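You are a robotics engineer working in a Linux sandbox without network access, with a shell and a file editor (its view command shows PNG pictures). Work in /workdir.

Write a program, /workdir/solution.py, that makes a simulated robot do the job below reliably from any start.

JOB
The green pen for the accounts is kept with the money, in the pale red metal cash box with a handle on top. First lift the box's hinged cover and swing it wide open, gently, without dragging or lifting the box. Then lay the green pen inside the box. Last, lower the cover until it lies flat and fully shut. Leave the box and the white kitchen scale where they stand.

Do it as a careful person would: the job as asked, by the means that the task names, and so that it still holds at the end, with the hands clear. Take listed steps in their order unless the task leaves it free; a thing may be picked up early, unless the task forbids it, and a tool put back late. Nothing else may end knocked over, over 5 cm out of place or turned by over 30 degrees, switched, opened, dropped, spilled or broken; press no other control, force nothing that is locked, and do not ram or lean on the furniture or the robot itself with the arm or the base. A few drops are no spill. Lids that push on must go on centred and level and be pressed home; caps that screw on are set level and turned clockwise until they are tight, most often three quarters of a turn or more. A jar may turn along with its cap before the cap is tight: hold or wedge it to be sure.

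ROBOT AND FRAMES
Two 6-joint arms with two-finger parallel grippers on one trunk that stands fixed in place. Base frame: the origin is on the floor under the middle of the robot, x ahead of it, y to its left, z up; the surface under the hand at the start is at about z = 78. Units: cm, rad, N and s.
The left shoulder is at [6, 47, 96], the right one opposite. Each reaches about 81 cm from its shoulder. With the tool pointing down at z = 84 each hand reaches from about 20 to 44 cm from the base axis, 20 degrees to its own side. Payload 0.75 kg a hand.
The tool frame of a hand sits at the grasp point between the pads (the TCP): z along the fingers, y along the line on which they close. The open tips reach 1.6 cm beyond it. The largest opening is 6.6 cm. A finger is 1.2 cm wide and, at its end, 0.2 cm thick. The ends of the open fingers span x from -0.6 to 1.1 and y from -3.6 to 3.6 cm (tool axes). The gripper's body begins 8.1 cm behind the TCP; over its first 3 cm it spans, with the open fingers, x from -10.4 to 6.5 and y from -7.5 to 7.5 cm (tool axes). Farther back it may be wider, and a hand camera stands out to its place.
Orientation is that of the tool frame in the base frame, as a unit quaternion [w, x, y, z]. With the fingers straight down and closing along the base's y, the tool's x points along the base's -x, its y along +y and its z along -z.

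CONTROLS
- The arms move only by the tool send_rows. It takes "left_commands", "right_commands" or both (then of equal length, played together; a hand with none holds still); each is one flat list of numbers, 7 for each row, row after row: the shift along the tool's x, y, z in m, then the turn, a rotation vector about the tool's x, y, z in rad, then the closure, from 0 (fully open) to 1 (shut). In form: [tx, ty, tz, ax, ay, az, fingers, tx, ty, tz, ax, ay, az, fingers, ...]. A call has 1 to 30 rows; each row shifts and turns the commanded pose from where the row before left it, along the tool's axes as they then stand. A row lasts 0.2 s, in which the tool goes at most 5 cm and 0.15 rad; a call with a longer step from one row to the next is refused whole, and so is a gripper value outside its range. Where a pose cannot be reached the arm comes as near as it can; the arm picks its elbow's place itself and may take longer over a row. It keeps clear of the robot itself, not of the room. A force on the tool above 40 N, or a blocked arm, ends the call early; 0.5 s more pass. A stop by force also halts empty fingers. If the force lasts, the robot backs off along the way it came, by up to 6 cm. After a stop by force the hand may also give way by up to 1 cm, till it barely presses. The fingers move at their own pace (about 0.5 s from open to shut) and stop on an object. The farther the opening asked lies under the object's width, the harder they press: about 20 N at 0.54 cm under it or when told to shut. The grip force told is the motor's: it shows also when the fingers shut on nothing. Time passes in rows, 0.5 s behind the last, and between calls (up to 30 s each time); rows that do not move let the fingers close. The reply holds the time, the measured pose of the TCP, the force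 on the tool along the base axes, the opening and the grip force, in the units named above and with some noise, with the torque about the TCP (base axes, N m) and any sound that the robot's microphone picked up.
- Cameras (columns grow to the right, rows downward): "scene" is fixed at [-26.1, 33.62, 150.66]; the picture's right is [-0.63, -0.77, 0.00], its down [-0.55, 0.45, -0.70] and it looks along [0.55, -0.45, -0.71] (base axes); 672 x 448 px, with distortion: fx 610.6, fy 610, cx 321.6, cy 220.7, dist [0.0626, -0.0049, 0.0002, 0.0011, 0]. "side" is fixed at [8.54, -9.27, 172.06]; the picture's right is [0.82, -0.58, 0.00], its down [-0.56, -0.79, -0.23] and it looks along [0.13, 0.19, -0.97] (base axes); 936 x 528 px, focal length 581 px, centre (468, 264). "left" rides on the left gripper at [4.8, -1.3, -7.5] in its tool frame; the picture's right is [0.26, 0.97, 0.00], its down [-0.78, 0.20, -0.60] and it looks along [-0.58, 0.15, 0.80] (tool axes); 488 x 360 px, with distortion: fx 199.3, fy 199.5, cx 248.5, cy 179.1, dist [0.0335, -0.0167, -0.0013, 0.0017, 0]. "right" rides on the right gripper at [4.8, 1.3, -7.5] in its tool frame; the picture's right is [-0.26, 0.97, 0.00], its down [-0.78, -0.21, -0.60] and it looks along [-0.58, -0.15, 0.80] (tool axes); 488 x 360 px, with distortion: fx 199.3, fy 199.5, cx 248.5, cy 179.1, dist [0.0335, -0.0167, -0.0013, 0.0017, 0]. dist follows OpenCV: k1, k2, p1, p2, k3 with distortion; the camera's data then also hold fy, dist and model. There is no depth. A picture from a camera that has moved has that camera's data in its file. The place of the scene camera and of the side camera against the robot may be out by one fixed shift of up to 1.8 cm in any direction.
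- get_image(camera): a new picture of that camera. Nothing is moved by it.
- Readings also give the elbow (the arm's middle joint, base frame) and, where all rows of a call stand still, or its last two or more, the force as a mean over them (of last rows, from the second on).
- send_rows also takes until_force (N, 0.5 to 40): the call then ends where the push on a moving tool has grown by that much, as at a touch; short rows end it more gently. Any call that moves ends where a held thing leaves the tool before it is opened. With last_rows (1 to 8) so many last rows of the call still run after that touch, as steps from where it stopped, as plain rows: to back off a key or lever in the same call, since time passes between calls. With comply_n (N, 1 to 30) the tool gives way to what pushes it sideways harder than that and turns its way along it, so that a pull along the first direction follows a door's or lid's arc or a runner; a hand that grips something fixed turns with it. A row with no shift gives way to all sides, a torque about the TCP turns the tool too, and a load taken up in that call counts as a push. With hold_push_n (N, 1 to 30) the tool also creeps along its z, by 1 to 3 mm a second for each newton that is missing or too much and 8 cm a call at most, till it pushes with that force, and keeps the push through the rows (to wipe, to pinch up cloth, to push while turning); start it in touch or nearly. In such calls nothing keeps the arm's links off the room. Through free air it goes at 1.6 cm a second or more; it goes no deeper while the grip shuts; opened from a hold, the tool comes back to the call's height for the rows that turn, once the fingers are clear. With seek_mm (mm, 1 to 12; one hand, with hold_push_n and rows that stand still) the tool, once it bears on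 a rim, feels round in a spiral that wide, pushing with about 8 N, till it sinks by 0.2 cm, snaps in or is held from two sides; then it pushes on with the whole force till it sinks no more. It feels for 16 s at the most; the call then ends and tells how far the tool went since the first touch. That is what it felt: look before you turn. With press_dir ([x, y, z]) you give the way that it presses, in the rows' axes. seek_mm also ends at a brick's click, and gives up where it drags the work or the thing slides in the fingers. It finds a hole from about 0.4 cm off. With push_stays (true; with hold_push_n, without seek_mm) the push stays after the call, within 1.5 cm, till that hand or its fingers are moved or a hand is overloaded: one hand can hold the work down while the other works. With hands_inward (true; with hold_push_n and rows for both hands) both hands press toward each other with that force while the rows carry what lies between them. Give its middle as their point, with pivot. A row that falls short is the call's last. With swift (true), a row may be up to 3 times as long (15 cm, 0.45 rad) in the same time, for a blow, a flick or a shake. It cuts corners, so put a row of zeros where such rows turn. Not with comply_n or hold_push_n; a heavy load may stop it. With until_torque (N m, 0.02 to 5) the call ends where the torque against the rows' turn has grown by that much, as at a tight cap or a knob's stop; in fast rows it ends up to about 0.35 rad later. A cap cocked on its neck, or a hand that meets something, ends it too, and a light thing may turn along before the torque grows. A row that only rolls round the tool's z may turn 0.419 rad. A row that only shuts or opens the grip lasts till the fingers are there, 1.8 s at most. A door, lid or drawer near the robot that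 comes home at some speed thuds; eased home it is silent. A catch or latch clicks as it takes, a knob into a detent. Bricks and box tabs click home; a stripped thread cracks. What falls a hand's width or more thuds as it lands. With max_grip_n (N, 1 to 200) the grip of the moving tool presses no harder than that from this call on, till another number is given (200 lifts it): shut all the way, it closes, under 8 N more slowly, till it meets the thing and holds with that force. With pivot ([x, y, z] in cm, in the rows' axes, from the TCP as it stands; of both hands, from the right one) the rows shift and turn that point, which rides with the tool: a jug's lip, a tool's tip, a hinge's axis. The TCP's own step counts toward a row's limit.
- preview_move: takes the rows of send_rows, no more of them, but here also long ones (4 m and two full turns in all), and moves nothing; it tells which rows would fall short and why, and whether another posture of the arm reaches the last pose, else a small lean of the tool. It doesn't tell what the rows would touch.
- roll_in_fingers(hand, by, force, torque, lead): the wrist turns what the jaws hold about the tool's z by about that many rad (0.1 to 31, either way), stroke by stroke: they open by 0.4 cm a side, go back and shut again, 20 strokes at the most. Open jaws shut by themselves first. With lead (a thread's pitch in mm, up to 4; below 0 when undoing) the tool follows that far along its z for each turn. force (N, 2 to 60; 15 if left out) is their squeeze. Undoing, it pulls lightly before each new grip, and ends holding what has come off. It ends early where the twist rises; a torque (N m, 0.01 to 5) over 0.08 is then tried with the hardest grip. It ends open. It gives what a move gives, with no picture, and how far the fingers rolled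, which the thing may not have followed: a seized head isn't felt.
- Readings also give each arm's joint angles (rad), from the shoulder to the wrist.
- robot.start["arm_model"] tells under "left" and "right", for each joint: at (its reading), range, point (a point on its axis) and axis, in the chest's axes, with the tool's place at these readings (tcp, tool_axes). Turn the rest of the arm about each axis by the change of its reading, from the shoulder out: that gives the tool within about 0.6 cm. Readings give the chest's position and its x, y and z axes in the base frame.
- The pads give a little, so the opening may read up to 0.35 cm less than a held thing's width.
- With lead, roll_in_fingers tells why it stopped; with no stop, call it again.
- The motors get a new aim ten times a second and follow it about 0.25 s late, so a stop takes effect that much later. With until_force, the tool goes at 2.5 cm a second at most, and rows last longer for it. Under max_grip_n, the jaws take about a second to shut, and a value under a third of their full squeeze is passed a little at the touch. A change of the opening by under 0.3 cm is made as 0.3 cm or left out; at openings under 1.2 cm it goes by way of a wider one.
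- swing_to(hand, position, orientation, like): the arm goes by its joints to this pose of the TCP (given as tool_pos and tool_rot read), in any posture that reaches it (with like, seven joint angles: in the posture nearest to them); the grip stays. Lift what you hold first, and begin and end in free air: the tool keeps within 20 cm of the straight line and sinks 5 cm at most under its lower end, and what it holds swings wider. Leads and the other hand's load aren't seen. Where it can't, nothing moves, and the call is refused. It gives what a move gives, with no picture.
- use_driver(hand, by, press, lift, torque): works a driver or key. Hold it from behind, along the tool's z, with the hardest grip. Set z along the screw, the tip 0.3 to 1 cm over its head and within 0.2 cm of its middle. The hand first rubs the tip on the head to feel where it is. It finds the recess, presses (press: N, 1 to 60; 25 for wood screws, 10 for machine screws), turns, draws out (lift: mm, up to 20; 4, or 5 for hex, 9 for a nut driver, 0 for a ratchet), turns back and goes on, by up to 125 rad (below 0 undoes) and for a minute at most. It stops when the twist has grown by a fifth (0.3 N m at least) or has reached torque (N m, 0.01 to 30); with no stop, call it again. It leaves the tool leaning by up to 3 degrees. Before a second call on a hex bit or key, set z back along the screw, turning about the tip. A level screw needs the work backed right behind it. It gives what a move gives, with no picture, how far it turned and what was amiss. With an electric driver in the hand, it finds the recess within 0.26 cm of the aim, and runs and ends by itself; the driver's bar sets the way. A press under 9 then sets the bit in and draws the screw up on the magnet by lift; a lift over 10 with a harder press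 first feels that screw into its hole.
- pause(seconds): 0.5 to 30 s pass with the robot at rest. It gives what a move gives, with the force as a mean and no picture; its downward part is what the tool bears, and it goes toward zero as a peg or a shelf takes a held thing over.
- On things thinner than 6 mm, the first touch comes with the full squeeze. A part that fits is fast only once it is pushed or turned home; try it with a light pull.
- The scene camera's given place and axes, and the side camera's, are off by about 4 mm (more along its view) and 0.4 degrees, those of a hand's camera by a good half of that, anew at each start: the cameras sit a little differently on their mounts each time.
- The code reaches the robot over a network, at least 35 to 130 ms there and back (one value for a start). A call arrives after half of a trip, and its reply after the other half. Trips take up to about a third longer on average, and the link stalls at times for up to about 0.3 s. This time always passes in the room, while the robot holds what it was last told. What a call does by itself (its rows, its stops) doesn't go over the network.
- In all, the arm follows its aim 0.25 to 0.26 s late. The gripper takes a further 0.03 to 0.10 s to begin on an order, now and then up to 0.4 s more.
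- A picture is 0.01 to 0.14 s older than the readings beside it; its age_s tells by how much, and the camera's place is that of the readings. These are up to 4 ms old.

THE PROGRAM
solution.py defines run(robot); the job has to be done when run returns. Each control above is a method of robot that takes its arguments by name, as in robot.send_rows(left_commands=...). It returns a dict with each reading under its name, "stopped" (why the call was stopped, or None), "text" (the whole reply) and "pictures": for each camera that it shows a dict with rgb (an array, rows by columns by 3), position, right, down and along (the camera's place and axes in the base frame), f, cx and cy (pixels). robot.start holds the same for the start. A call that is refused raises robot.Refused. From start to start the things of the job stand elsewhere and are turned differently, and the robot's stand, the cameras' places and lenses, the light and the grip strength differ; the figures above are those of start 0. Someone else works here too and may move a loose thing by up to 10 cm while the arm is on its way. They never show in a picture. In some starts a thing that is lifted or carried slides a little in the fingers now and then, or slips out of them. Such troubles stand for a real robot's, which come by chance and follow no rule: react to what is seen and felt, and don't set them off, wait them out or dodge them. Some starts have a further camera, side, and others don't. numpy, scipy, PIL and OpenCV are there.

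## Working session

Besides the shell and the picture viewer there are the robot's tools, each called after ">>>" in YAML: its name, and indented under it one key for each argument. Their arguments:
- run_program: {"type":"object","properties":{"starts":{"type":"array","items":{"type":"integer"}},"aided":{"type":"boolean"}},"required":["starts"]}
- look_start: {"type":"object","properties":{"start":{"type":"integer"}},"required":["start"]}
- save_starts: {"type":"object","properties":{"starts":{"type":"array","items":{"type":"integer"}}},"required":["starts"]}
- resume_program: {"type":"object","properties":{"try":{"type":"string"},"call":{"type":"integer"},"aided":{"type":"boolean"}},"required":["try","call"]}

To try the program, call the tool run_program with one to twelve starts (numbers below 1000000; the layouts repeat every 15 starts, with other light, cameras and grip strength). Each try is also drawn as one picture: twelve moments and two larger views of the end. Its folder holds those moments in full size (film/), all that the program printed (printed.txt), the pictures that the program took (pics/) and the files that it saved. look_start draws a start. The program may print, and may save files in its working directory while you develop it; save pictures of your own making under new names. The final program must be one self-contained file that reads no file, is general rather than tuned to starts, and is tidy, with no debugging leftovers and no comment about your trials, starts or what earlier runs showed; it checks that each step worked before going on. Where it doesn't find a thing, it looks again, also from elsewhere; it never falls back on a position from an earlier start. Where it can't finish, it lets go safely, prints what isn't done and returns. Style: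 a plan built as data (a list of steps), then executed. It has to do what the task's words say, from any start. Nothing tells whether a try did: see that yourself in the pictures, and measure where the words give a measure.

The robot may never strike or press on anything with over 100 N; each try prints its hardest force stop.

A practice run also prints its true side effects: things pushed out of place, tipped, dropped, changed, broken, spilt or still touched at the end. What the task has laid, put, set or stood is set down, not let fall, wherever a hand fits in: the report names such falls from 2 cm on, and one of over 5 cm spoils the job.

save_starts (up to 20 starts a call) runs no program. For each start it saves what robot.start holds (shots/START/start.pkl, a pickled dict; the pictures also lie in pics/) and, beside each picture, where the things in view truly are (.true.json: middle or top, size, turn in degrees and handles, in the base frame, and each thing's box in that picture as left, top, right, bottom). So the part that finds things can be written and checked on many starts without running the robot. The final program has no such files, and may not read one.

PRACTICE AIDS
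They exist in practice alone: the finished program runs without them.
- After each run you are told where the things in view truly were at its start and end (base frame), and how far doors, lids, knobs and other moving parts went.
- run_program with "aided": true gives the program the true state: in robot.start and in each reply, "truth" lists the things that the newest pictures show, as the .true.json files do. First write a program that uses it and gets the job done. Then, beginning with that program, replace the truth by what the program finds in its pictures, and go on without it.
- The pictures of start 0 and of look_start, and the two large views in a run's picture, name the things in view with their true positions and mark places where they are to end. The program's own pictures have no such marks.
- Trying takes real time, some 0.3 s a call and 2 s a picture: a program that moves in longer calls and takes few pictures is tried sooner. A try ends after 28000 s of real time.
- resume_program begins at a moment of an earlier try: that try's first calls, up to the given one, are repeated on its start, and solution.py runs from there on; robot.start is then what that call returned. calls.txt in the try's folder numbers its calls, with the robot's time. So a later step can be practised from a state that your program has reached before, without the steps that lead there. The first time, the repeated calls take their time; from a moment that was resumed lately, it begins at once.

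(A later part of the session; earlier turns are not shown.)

View /workdir/my/sc0.png

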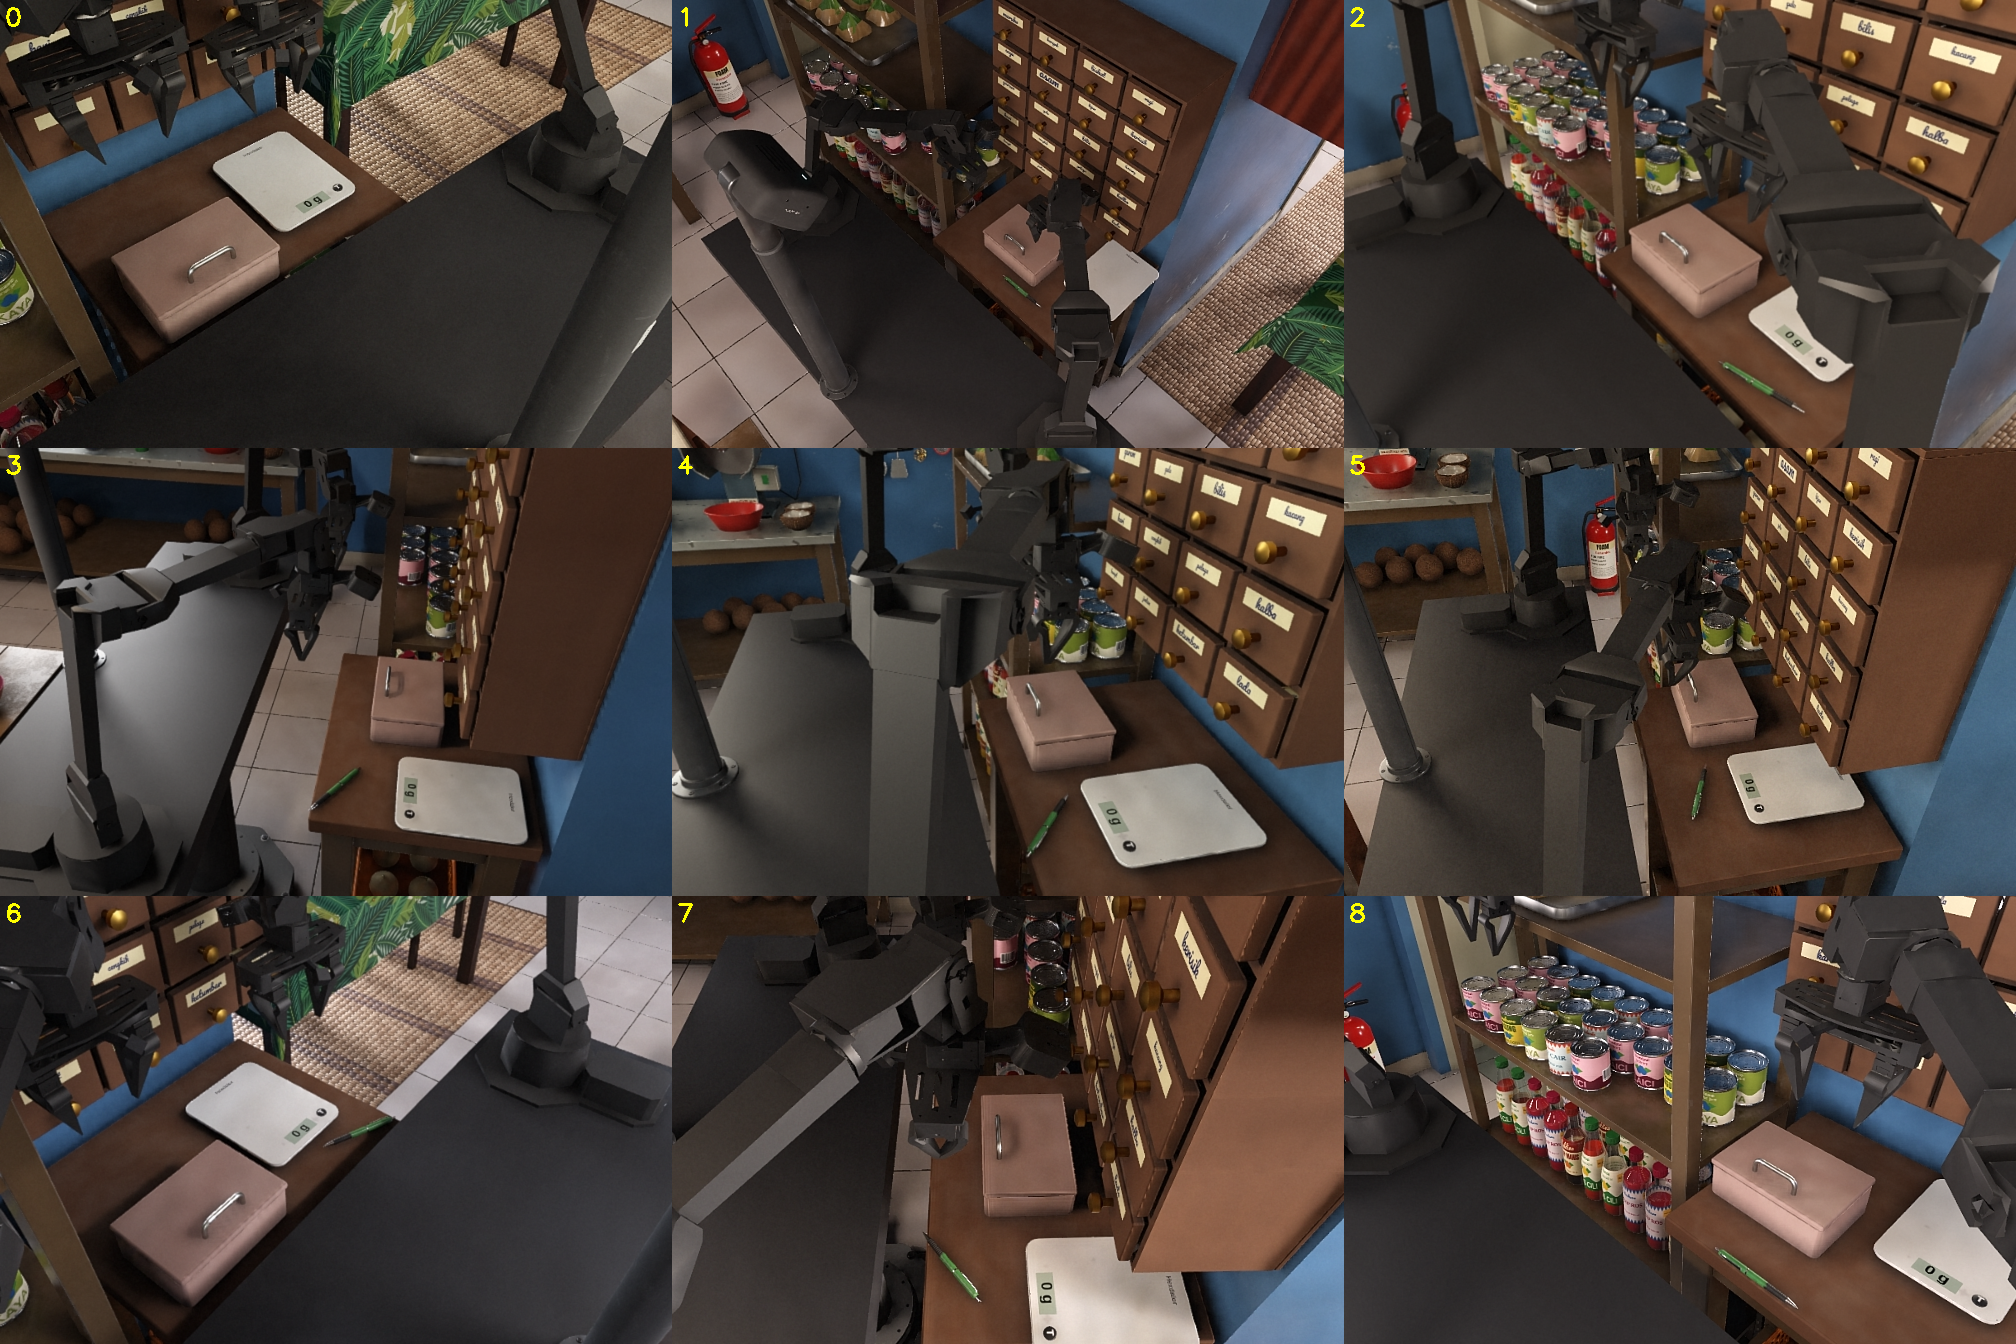

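View /workdir/my/sc1.png

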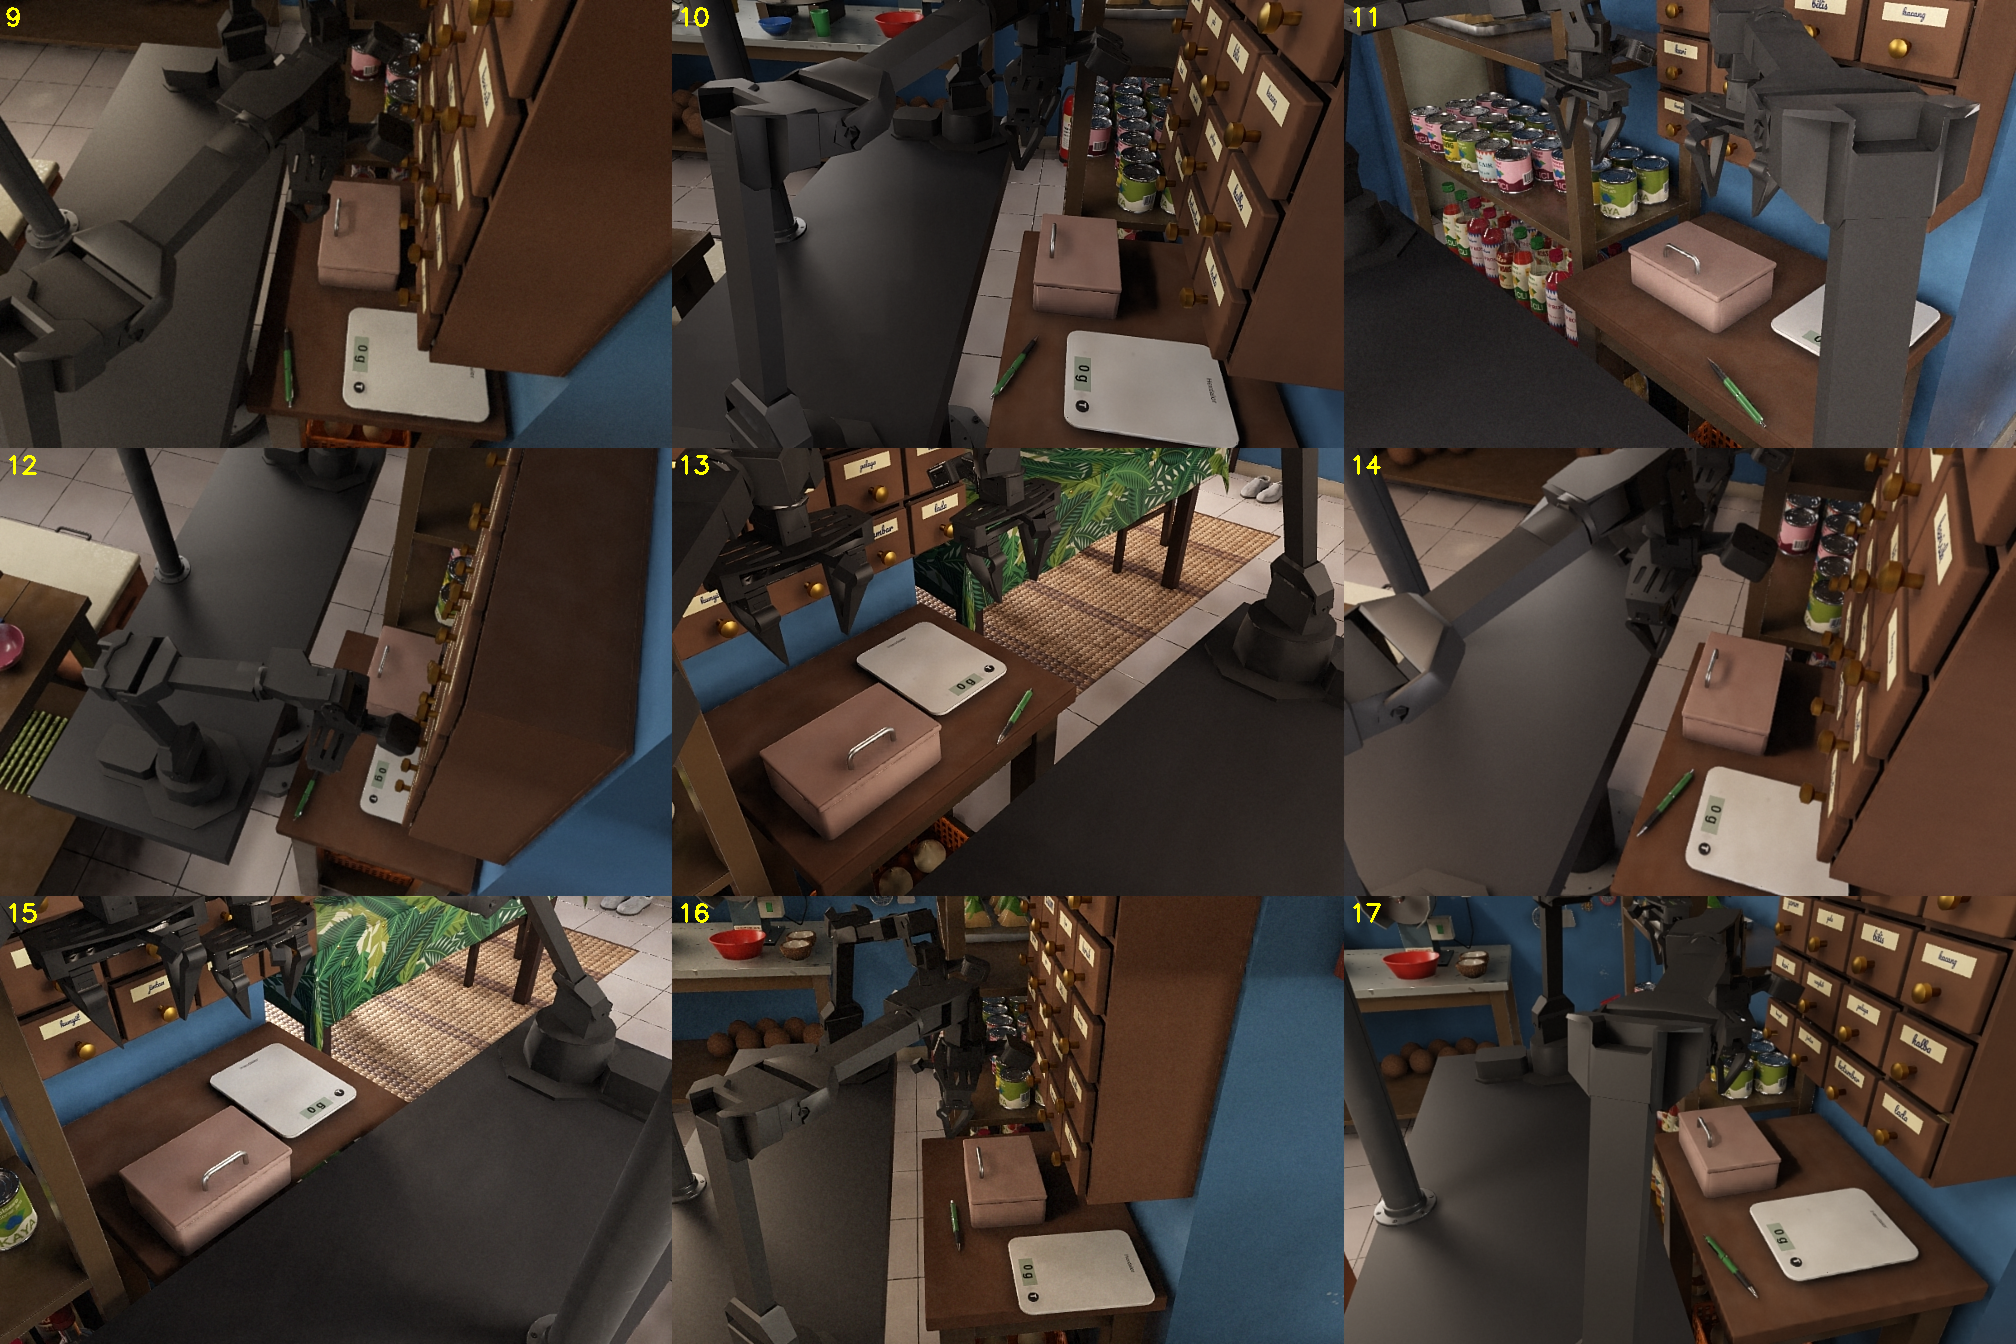

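View /workdir/my/r0.png

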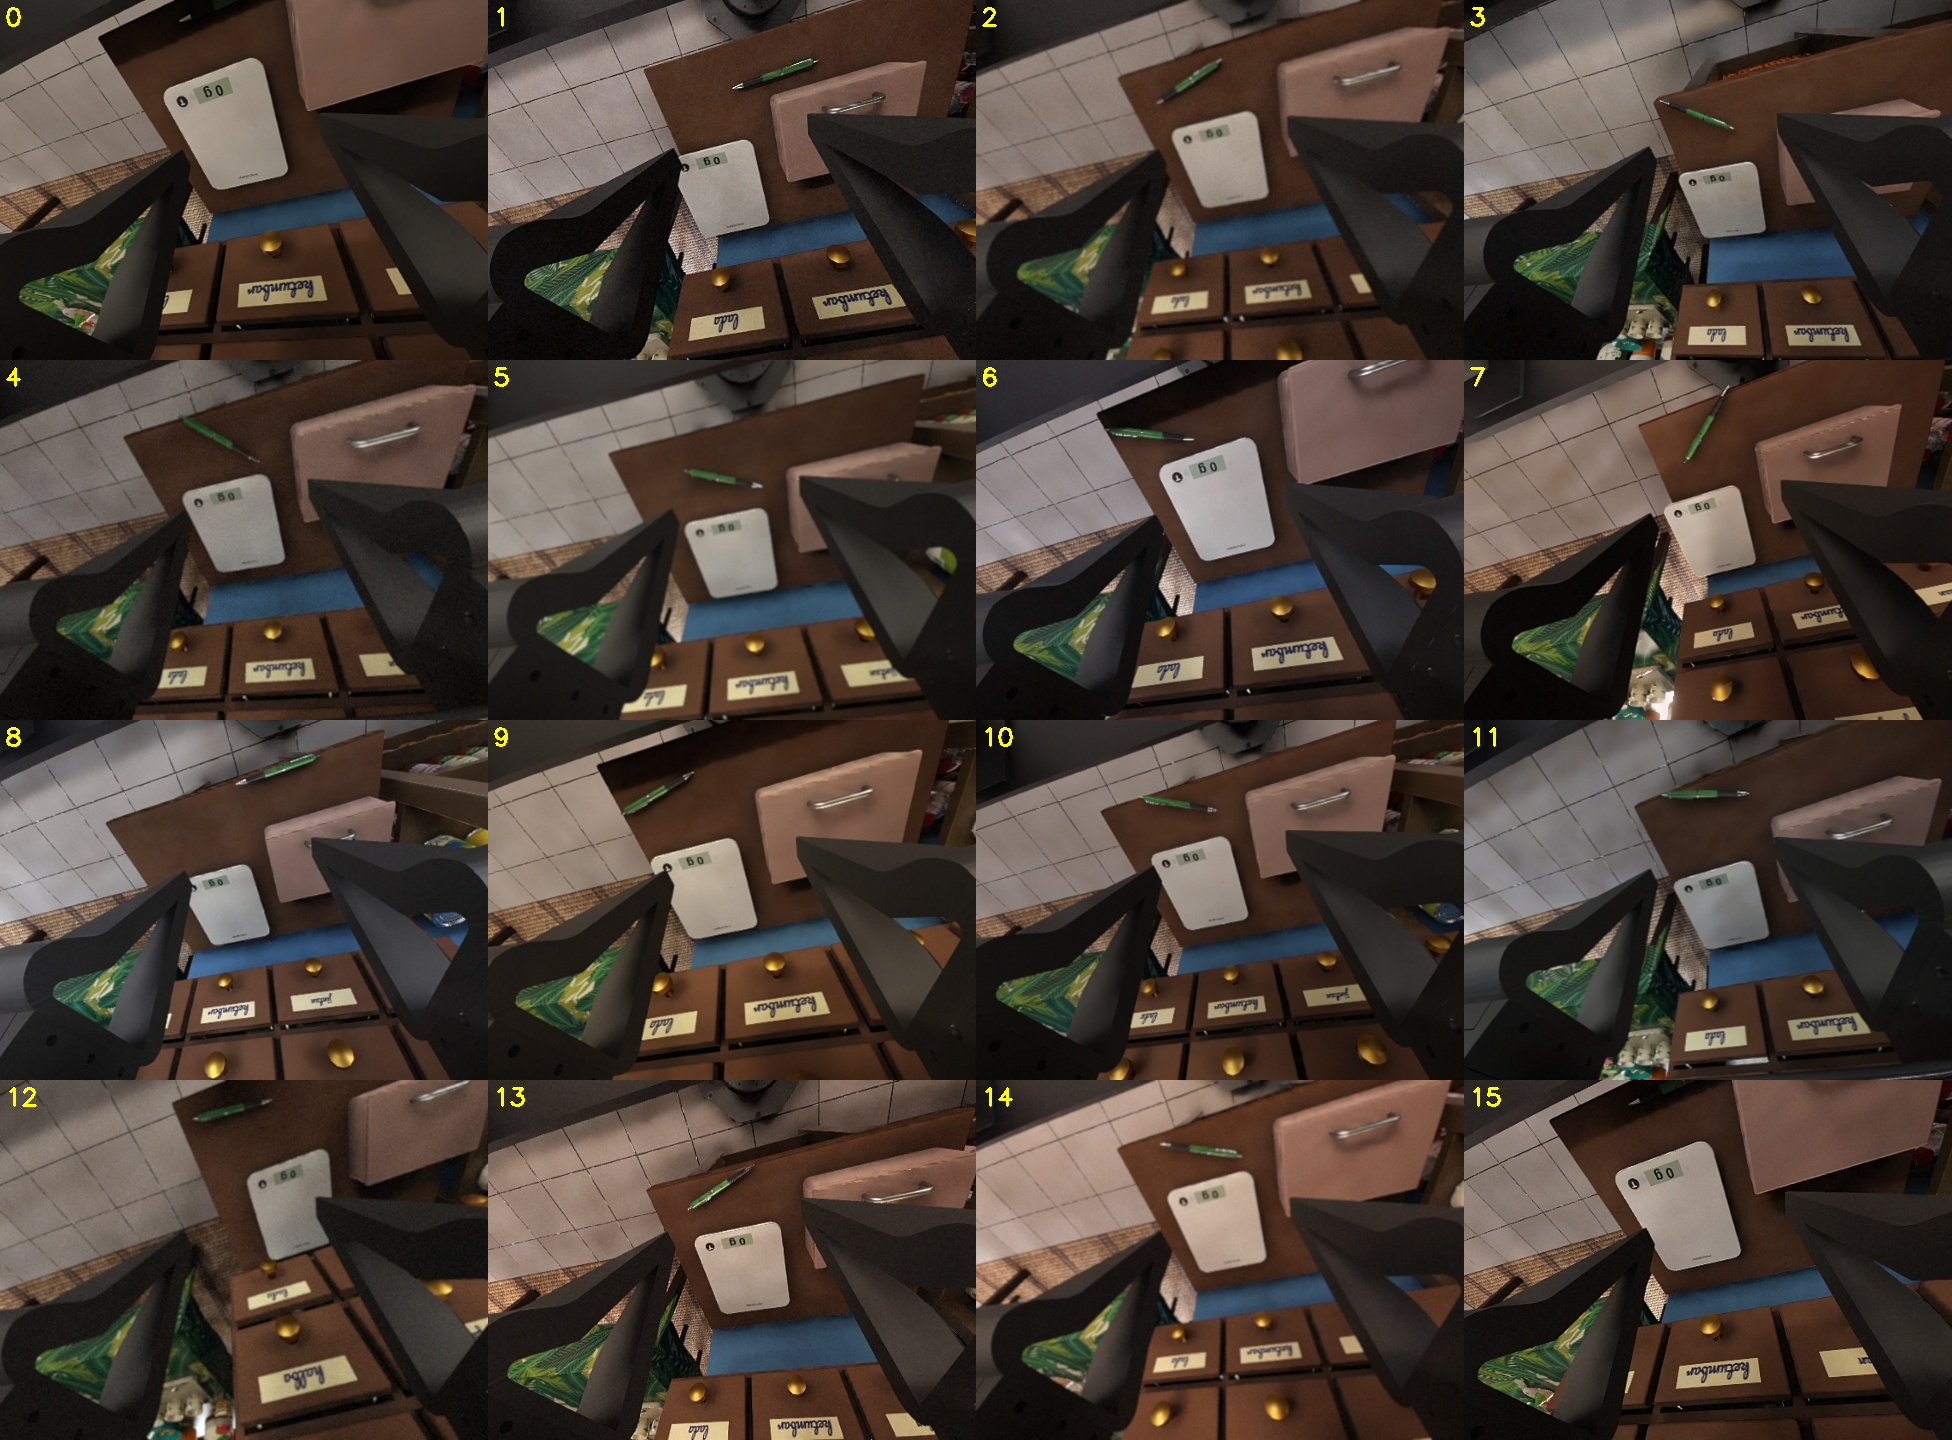

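View /workdir/my/sd0.png

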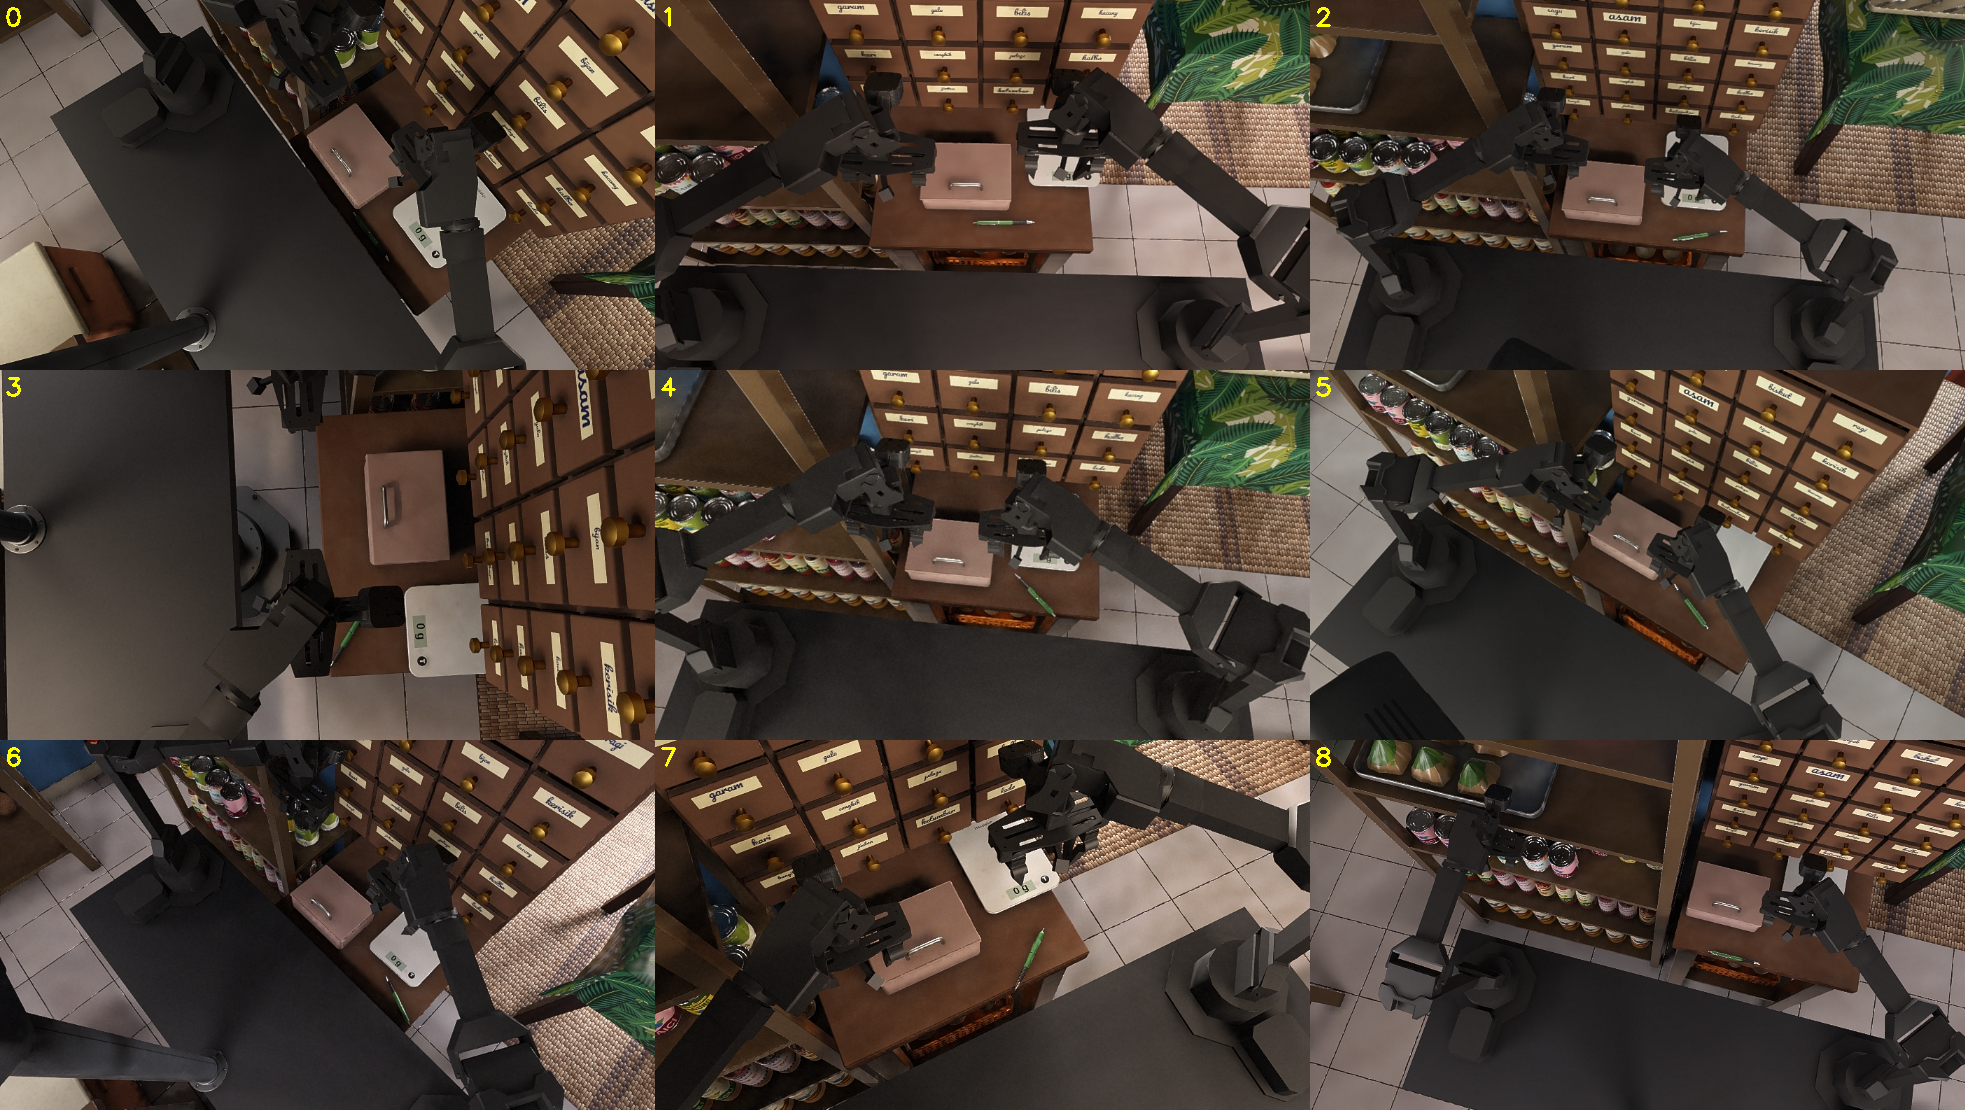

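```bash
cd /workdir; python3 -c "
import json,glob,pickle
for s in range(15):
    seen={}
    for f in glob.glob(f'shots/{s}/pics/*.true.json'):
        for t in json.load(open(f))['things']: seen[t['name']]=t
    l=seen['cash box lid']
    dr=[t for t in seen.values() if 'drawer' in t['name']]
    hx=set(t['handles'][0][0] for t in dr); ys=sorted(set(t['centre'][1] for t in dr)); zs=sorted(set(t['centre'][2] for t in dr))
    print(s,'pivot',l['pivot'],'knob x',hx,'dx',round(min(hx)-l['pivot'][0],1),ys,zs,'pen',seen['pen']['centre'],seen['pen']['yaw'])
"
```

```text
0 pivot [36.2, 11.0, 84.1] knob x {40.4} dx 4.2 [-18.5, -6.2, 6.1, 18.4] [102.4, 111.9, 121.4] pen [21.1, -6.0, 78.5] -90.0
1 pivot [47.1, -1.9, 84.1] knob x {45.4} dx -1.7 [-23.4, -11.1, 1.2, 13.5] [102.4, 111.9, 121.4] pen [29.9, -10.6, 78.5] -88.0
2 pivot [42.8, 6.0, 84.1] knob x {45.4} dx 2.6 [-23.4, -11.1, 1.2, 13.5] [102.4, 111.9, 121.4] pen [27.5, -19.4, 78.5] -75.0
3 pivot [57.1, -0.1, 84.1] knob x {55.4} dx -1.7 [-23.4, -11.1, 1.2, 13.5] [102.4, 111.9, 121.4] pen [37.8, -23.5, 78.5] -124.0
4 pivot [43.0, 6.0, 84.1] knob x {45.4} dx 2.4 [-23.4, -11.1, 1.2, 13.5] [102.4, 111.9, 121.4] pen [28.3, -15.1, 78.5] 48.0
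5 pivot [47.1, 8.8, 84.1] knob x {45.4} dx -1.7 [-23.5, -11.2, 1.1, 13.4] [102.4, 111.9, 121.4, 130.9] pen [32.4, -12.4, 78.5] 66.0
6 pivot [36.8, 11.0, 84.1] knob x {40.4} dx 3.6 [-18.5, -6.2, 6.1, 18.4] [102.4, 111.9, 121.4] pen [24.1, -19.1, 78.5] 67.0
7 pivot [47.1, -1.6, 84.1] knob x {45.4} dx -1.7 [-23.4, -11.1, 1.2, 13.5] [102.4, 111.9, 121.4] pen [27.9, -19.4, 78.5] 128.0
8 pivot [52.1, -6.3, 84.1] knob x {50.4} dx -1.7 [-26.1, -13.8, -1.5] [102.4, 111.9, 121.4] pen [29.5, -12.1, 78.5] -89.0
9 pivot [42.1, 6.5, 84.1] knob x {40.4} dx -1.7 [-18.4, -6.1, 6.2, 18.5] [102.4, 111.9, 121.4, 130.9] pen [24.8, -18.7, 78.5] 101.0
10 pivot [42.0, 1.0, 84.1] knob x {45.4} dx 3.4 [-28.4, -16.1, -3.8, 8.5] [102.4, 111.9, 121.4] pen [26.7, -20.8, 78.5] 66.0
11 pivot [52.1, 1.0, 84.1] knob x {50.4} dx -1.7 [-23.5, -11.2, 1.1, 13.4] [102.4, 111.9, 121.4] pen [31.1, -18.5, 78.5] 72.0
12 pivot [47.1, -11.1, 84.1] knob x {45.4} dx -1.7 [-43.4, -31.1] [102.4, 111.9, 121.4, 130.9] pen [28.2, -41.3, 78.5] 84.0
13 pivot [47.2, 11.0, 84.1] knob x {50.4} dx 3.2 [-18.5, -6.2, 6.1, 18.4] [102.4, 111.9, 121.4, 130.9] pen [31.6, -12.9, 78.5] 109.0
14 pivot [41.0, 6.0, 84.1] knob x {45.4} dx 4.4 [-23.5, -11.2, 1.1, 13.4] [102.4, 111.9, 121.4] pen [27.8, -16.2, 78.5] -112.0
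```

```bash
cd /workdir; cat > my/geo.py <<'E'
import pickle,json,glob,cv2,numpy as np
def load(s): return pickle.load(open(f'/workdir/shots/{s}/start.pkl','rb'))
def truth(s):
    seen={}
    for f in glob.glob(f'/workdir/shots/{s}/pics/*.true.json'):
        for t in json.load(open(f))['things']: seen[t['name']]=t
    return seen
def KD(p):
    K=np.array([[p['f'],0,p['cx']],[0,p.get('fy',p['f']),p['cy']],[0,0,1.]])
    return K,np.array(p.get('dist',np.zeros(5)),float)
def Rm(p): return np.array([p['right'],p['down'],p['along']],float)
def proj(p,X):
    K,D=KD(p); Xc=(np.atleast_2d(X)-p['position'])@Rm(p).T
    return cv2.projectPoints(Xc.astype(float),np.zeros(3),np.zeros(3),K,D)[0][:,0]
def ray(p,uv):
    K,D=KD(p); n=cv2.undistortPoints(np.array(uv,float).reshape(-1,1,2),K,D)[:,0]
    d=np.c_[n,np.ones(len(n))]@Rm(p); return d/np.linalg.norm(d,axis=1,keepdims=True)
def onplane(p,uv,axis,val):
    d=ray(p,uv); t=(val-p['position'][axis])/d[:,axis]; return p['position']+d*t[:,None]
def crop(im,x0,y0,x1,y1,k,step=20):
    c=cv2.resize(im[y0:y1,x0:x1],None,fx=k,fy=k,interpolation=cv2.INTER_CUBIC)
    for x in range((x0//step+1)*step,x1,step):
        X=int((x-x0+.5)*k); cv2.line(c,(X,0),(X,8),(0,255,255)); cv2.putText(c,str(x),(X-12,20),0,0.35,(0,255,255))
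    for y in range((y0//step+1)*step,y1,step):
        Y=int((y-y0+.5)*k); cv2.line(c,(0,Y),(8,Y),(0,255,255)); cv2.putText(c,str(y),(10,Y+4),0,0.35,(0,255,255))
    return c
def bright(im,g=0.6): return (255*(im/255.)**g).astype(np.uint8)
E
python3 - <<'E'
import sys; sys.path.insert(0,'/workdir/my')
from geo import *
a=bright(load(9)['pictures']['scene']['rgb'][:,:,::-1]); b=bright(load(14)['pictures']['scene']['rgb'][:,:,::-1])
A=crop(a,220,140,580,440,2.6);B=crop(b,220,20,580,320,2.6)
cv2.imwrite('/workdir/my/t.png',np.hstack([A,B]))
E
```

```text
(no output)
```

View /workdir/my/t.png

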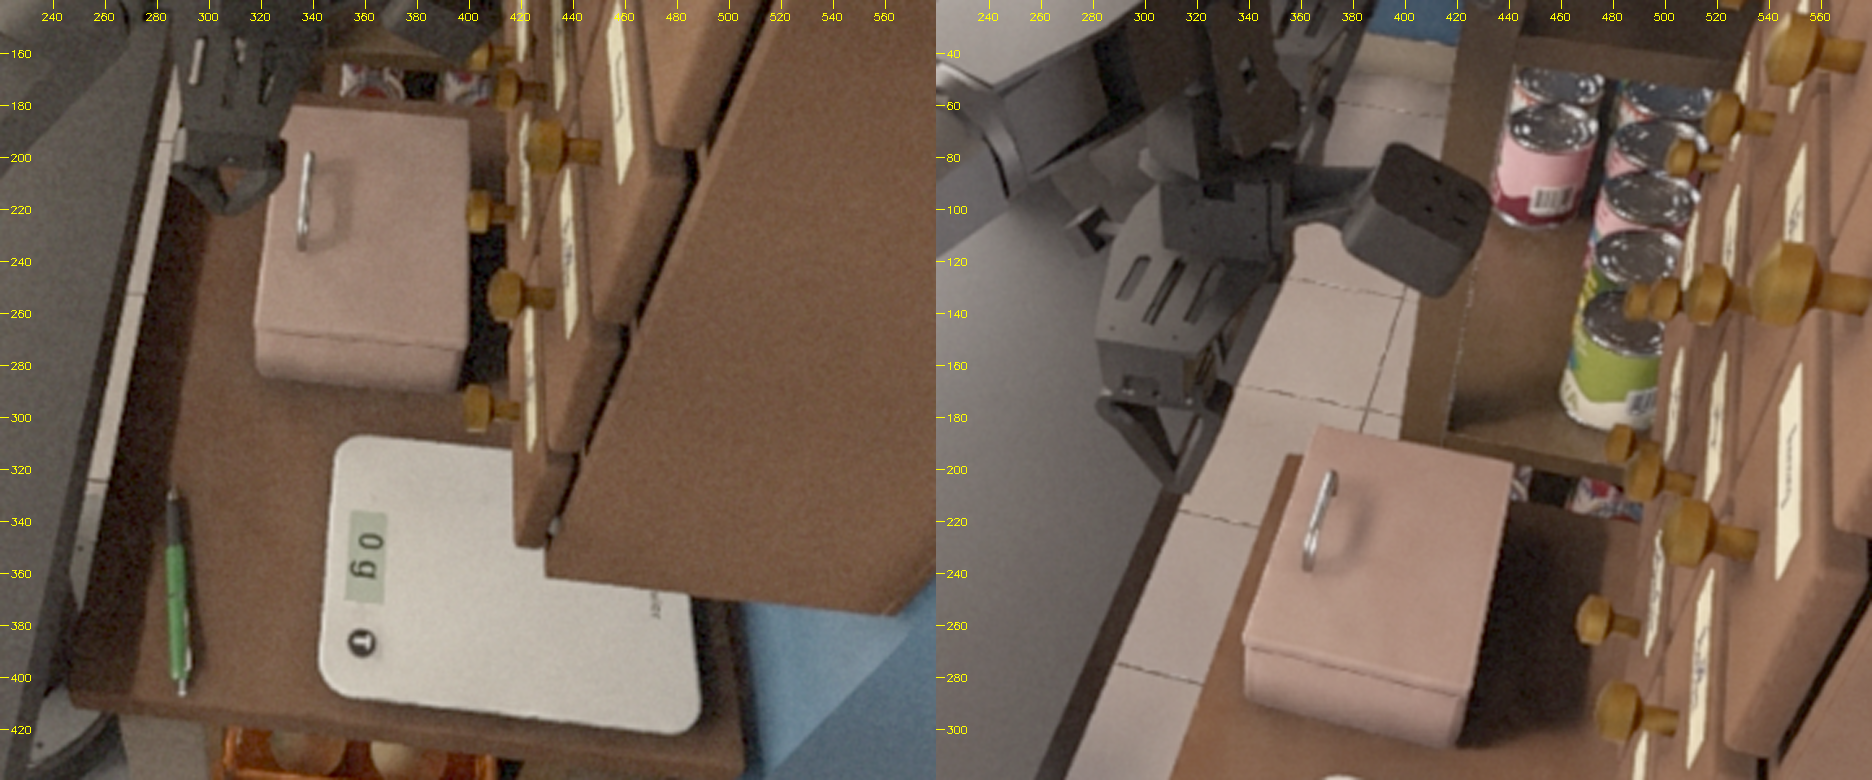

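```bash
cd /workdir; python3 - <<'E'
import sys; sys.path.insert(0,'/workdir/my')
from geo import *
np.set_printoptions(precision=1,suppress=True)
p=dict(load(9)['pictures']['scene'])
P=np.array([[40.4,-18.4,101.9],[40.4,-6.1,101.9],[40.4,-18.4,111.4],[40.4,-18.4,120.9],[30.5,6.5,87.6],[24.8,-18.7,78.5]])
U=np.array([[403,297],[403,221],[414,253],[429,196],[337,215],[288,367]])
from scipy.optimize import least_squares
p0=p['position'].copy()
def f(d): 
    p['position']=p0+d; return (proj(p,P)-U).ravel()
r=least_squares(f,np.zeros(3)); print(r.x,f(r.x))
print('knob front',onplane(p,[[399,297]],1,-18.4),'knob base',onplane(p,[[420,297]],1,-18.4))
print('drawer corner',onplane(p,[[418,349],[429,350],[428,312]],1,-18.4-5.9))
print('carcass',onplane(p,[[430,361],[566,376]],1,-18.4-6.8))
print('lid top',onplane(p,[[318,262],[400,270],[400,186],[330,182]],2,85.3))
print('scale',onplane(p,[[343,395],[489,410],[350,315],[400,310],[400,413]],2,80))
print('table',onplane(p,[[248,407],[504,430],[335,177]],2,78))
print('plat',[onplane(p,[[247,370],[284,160]],2,z) for z in (84,86,88,90)])
p=dict(load(3)['pictures']['side'])
print('plat',[onplane(p,[[338,300],[336,100]],2,z) for z in (84,86,88,90)])
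E
```

```text
[ 1.9  1.8 -0.2] [ 0.2  1.6  0.8  0.2  0.   1.3 -0.7  0.2  0.8 -3.1 -0.7 -1.7]
knob front [[ 39.9 -18.4 102.2]] knob base [[ 42.3 -18.4 102.7]]
drawer corner [[ 42.3 -24.3 100.8]
 [ 43.5 -24.3 100.9]
 [ 42.  -24.3 109.6]]
carcass [[ 43.8 -25.2  99.9]
 [ 58.9 -25.2 100. ]]
lid top [[28.  -3.  85.3]
 [41.8 -3.1 85.3]
 [41.6 16.1 85.3]
 [28.2 15.7 85.3]]
scale [[ 34.  -23.   80. ]
 [ 55.6 -22.7  80. ]
 [ 34.1  -9.5  80. ]
 [ 42.5  -7.6  80. ]
 [ 42.6 -24.7  80. ]]
table [[ 19.8 -25.6  78. ]
 [ 58.  -24.6  78. ]
 [ 28.6  24.1  78. ]]
plat [array([[ 19.6, -22.3,  84. ],
       [ 18.2,  22. ,  84. ]]), array([[ 20. , -23.1,  86. ],
       [ 18.7,  20. ,  86. ]]), array([[ 20.4, -23.9,  88. ],
       [ 19.1,  18. ,  88. ]]), array([[ 20.8, -24.7,  90. ],
       [ 19.5,  16. ,  90. ]])]
plat [array([[ 18.1, -10.7,  84. ],
       [ 19. ,  14.8,  84. ]]), array([[ 18.4, -10.8,  86. ],
       [ 19.3,  14.2,  86. ]]), array([[ 18.8, -10.8,  88. ],
       [ 19.6,  13.6,  88. ]]), array([[ 19.1, -10.9,  90. ],
       [ 20. ,  13. ,  90. ]])]
```

```bash
cd /workdir; cat > my/xlib.py <<'E'
import numpy as np, pickle
from scipy.spatial.transform import Rotation as Rot
np.set_printoptions(precision=2,suppress=True,linewidth=160)
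def unit(v): v=np.array(v,float); return v/np.linalg.norm(v)
def q2R(q): return Rot.from_quat([q[1],q[2],q[3],q[0]]).as_matrix()
def R2q(R): q=Rot.from_matrix(R).as_quat(); return [float(q[3]),float(q[0]),float(q[1]),float(q[2])]
def frame(z,y):
    z=unit(z); y=np.array(y,float); y=unit(y-z*(y@z)); return np.c_[np.cross(y,z),y,z]
def rv(R): return Rot.from_matrix(R).as_rotvec()
def Rv(v): return Rot.from_rotvec(v).as_matrix()
LOG=[]
class Arm:
    def __init__(s,robot,name):
        s.r=robot;s.n=name;s.last=robot.start;s.sync();s.g=1-robot.start[name+'_gripper_width']/6.6
        s.g=float(np.clip(s.g,0,1))
    def sync(s): s.p,s.R=s.meas()
    def meas(s): return np.array(s.last[s.n+'_tool_pos']),q2R(s.last[s.n+'_tool_rot'])
    def rows(s,path,lin=2.5,ang=0.12):
        p,R,g=s.p,s.R,s.g;out=[]
        for w in path:
            p1,R1=np.array(w[0],float),w[1]; g=w[2] if len(w)>2 else g
            a=rv(R.T@R1); n=max(1,int(np.ceil(max(np.linalg.norm(p1-p)/lin,np.linalg.norm(a)/ang)-1e-6)))
            d=(p1-p)/n
            for i in range(n):
                out.append(list(R.T@d/100)+list(a/n)+[g]); R=R@Rv(a/n)
            p,R=p1,R1
        return out,p,R,g
    def go(s,path,lin=2.5,ang=0.12,still=0,tag='',**kw):
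        rows,p,R,g=s.rows(path,lin,ang); rows+= [[0]*6+[g]]*still
        s.p,s.R,s.g=p,R,g
        for i in range(0,len(rows),30):
            s.last=s.r.send_rows(**{s.n+'_commands':[float(x) for r in rows[i:i+30] for x in r]},**kw)
            LOG.append((tag,s.last))
            if s.last['stopped']: print('STOP',s.last['stopped']); s.sync(); break
        s.show(tag); return s.last
    def show(s,tag=''):
        p,R=s.meas(); L=s.last
        lid=[t for t in L.get('truth',[]) if t['name']=='cash box lid']
        print(f"{tag} t={L['time']} {s.n} cmd",s.p,'err',p-s.p,'rot',np.degrees(rv(R@s.R.T)),'F',L[s.n+'_wrist_force'],'w',L[s.n+'_gripper_width'],L[s.n+'_finger_force'],'q',np.array(L[s.n+'_joint angles']),'lid',[t['now'] for t in lid])
    def preview(s,path):
        rows,_,_,_=s.rows(path,1000,1000)
        return s.r.preview_move(**{s.n+'_commands':[float(x) for r in rows for x in r]})
def thing(rep,name):
    for t in rep['truth']:
        if t['name']==name: return t
def snap(robot,cam,tag=''):
    r=robot.get_image(camera=cam); LOG.append((tag,r))
    print(tag,cam,[(t['name'],t['centre'],t.get('now',t.get('yaw'))) for t in r.get('truth',[]) if t['name'] in('cash box lid','pen','cash box')]); return r
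def save(): pickle.dump(LOG,open('log.pkl','wb'))
E
cat > my/e1.py <<'E'
def run(robot):
    L=Arm(robot,'left');A=Arm(robot,'right')
    lid=thing(robot.start,'cash box lid'); H=np.array(lid['handles'][0]); P=np.array(lid['pivot'])
    r=L.go([([22,38,115],L.R)],tag='park'); print(r['text']); print(r.keys(), r['pictures'].keys())
    for i in range(2): A.go([],still=2,tag='still')
    def Rt(t): t=np.radians(t); return frame([np.sin(t),0,-np.cos(t)],[-np.cos(t),0,-np.sin(t)])
    R=Rt(20)
    r=A.preview([(H-R[:,2]*10,R),(H,R)]); print(r)
    A.go([(H-R[:,2]*16,R)],tag='over',still=2)
    snap(robot,'right');snap(robot,'scene')
    A.go([(H-R[:,2]*5,R,0.4)],tag='near',still=2)
    snap(robot,'right')
    A.go([(H-R[:,2]*0.8,R)],lin=1,tag='at',still=2)
    snap(robot,'right');snap(robot,'scene')
    A.go([(A.p,R,1)],tag='grip',still=5,max_grip_n=8)
    snap(robot,'right')
    d=A.p-P
    def arc(t): return P+Rv([0,np.radians(t),0])@d
    for t0 in (0,15,30):
        A.go([(arc(t),Rt(20)) for t in np.arange(t0+3,t0+16,3)],tag=f'arc{t0+15}',still=2)
        snap(robot,'scene')
    snap(robot,'right')
    A.go([(A.p,A.R,0.5)],tag='release',still=4)
    snap(robot,'scene')
    A.go([(A.p-A.R[:,2]*6,A.R)],tag='back',still=4)
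    snap(robot,'scene');snap(robot,'right')
    save()
E
cat my/xlib.py my/e1.py > solution.py
```

```text
(no output)
```

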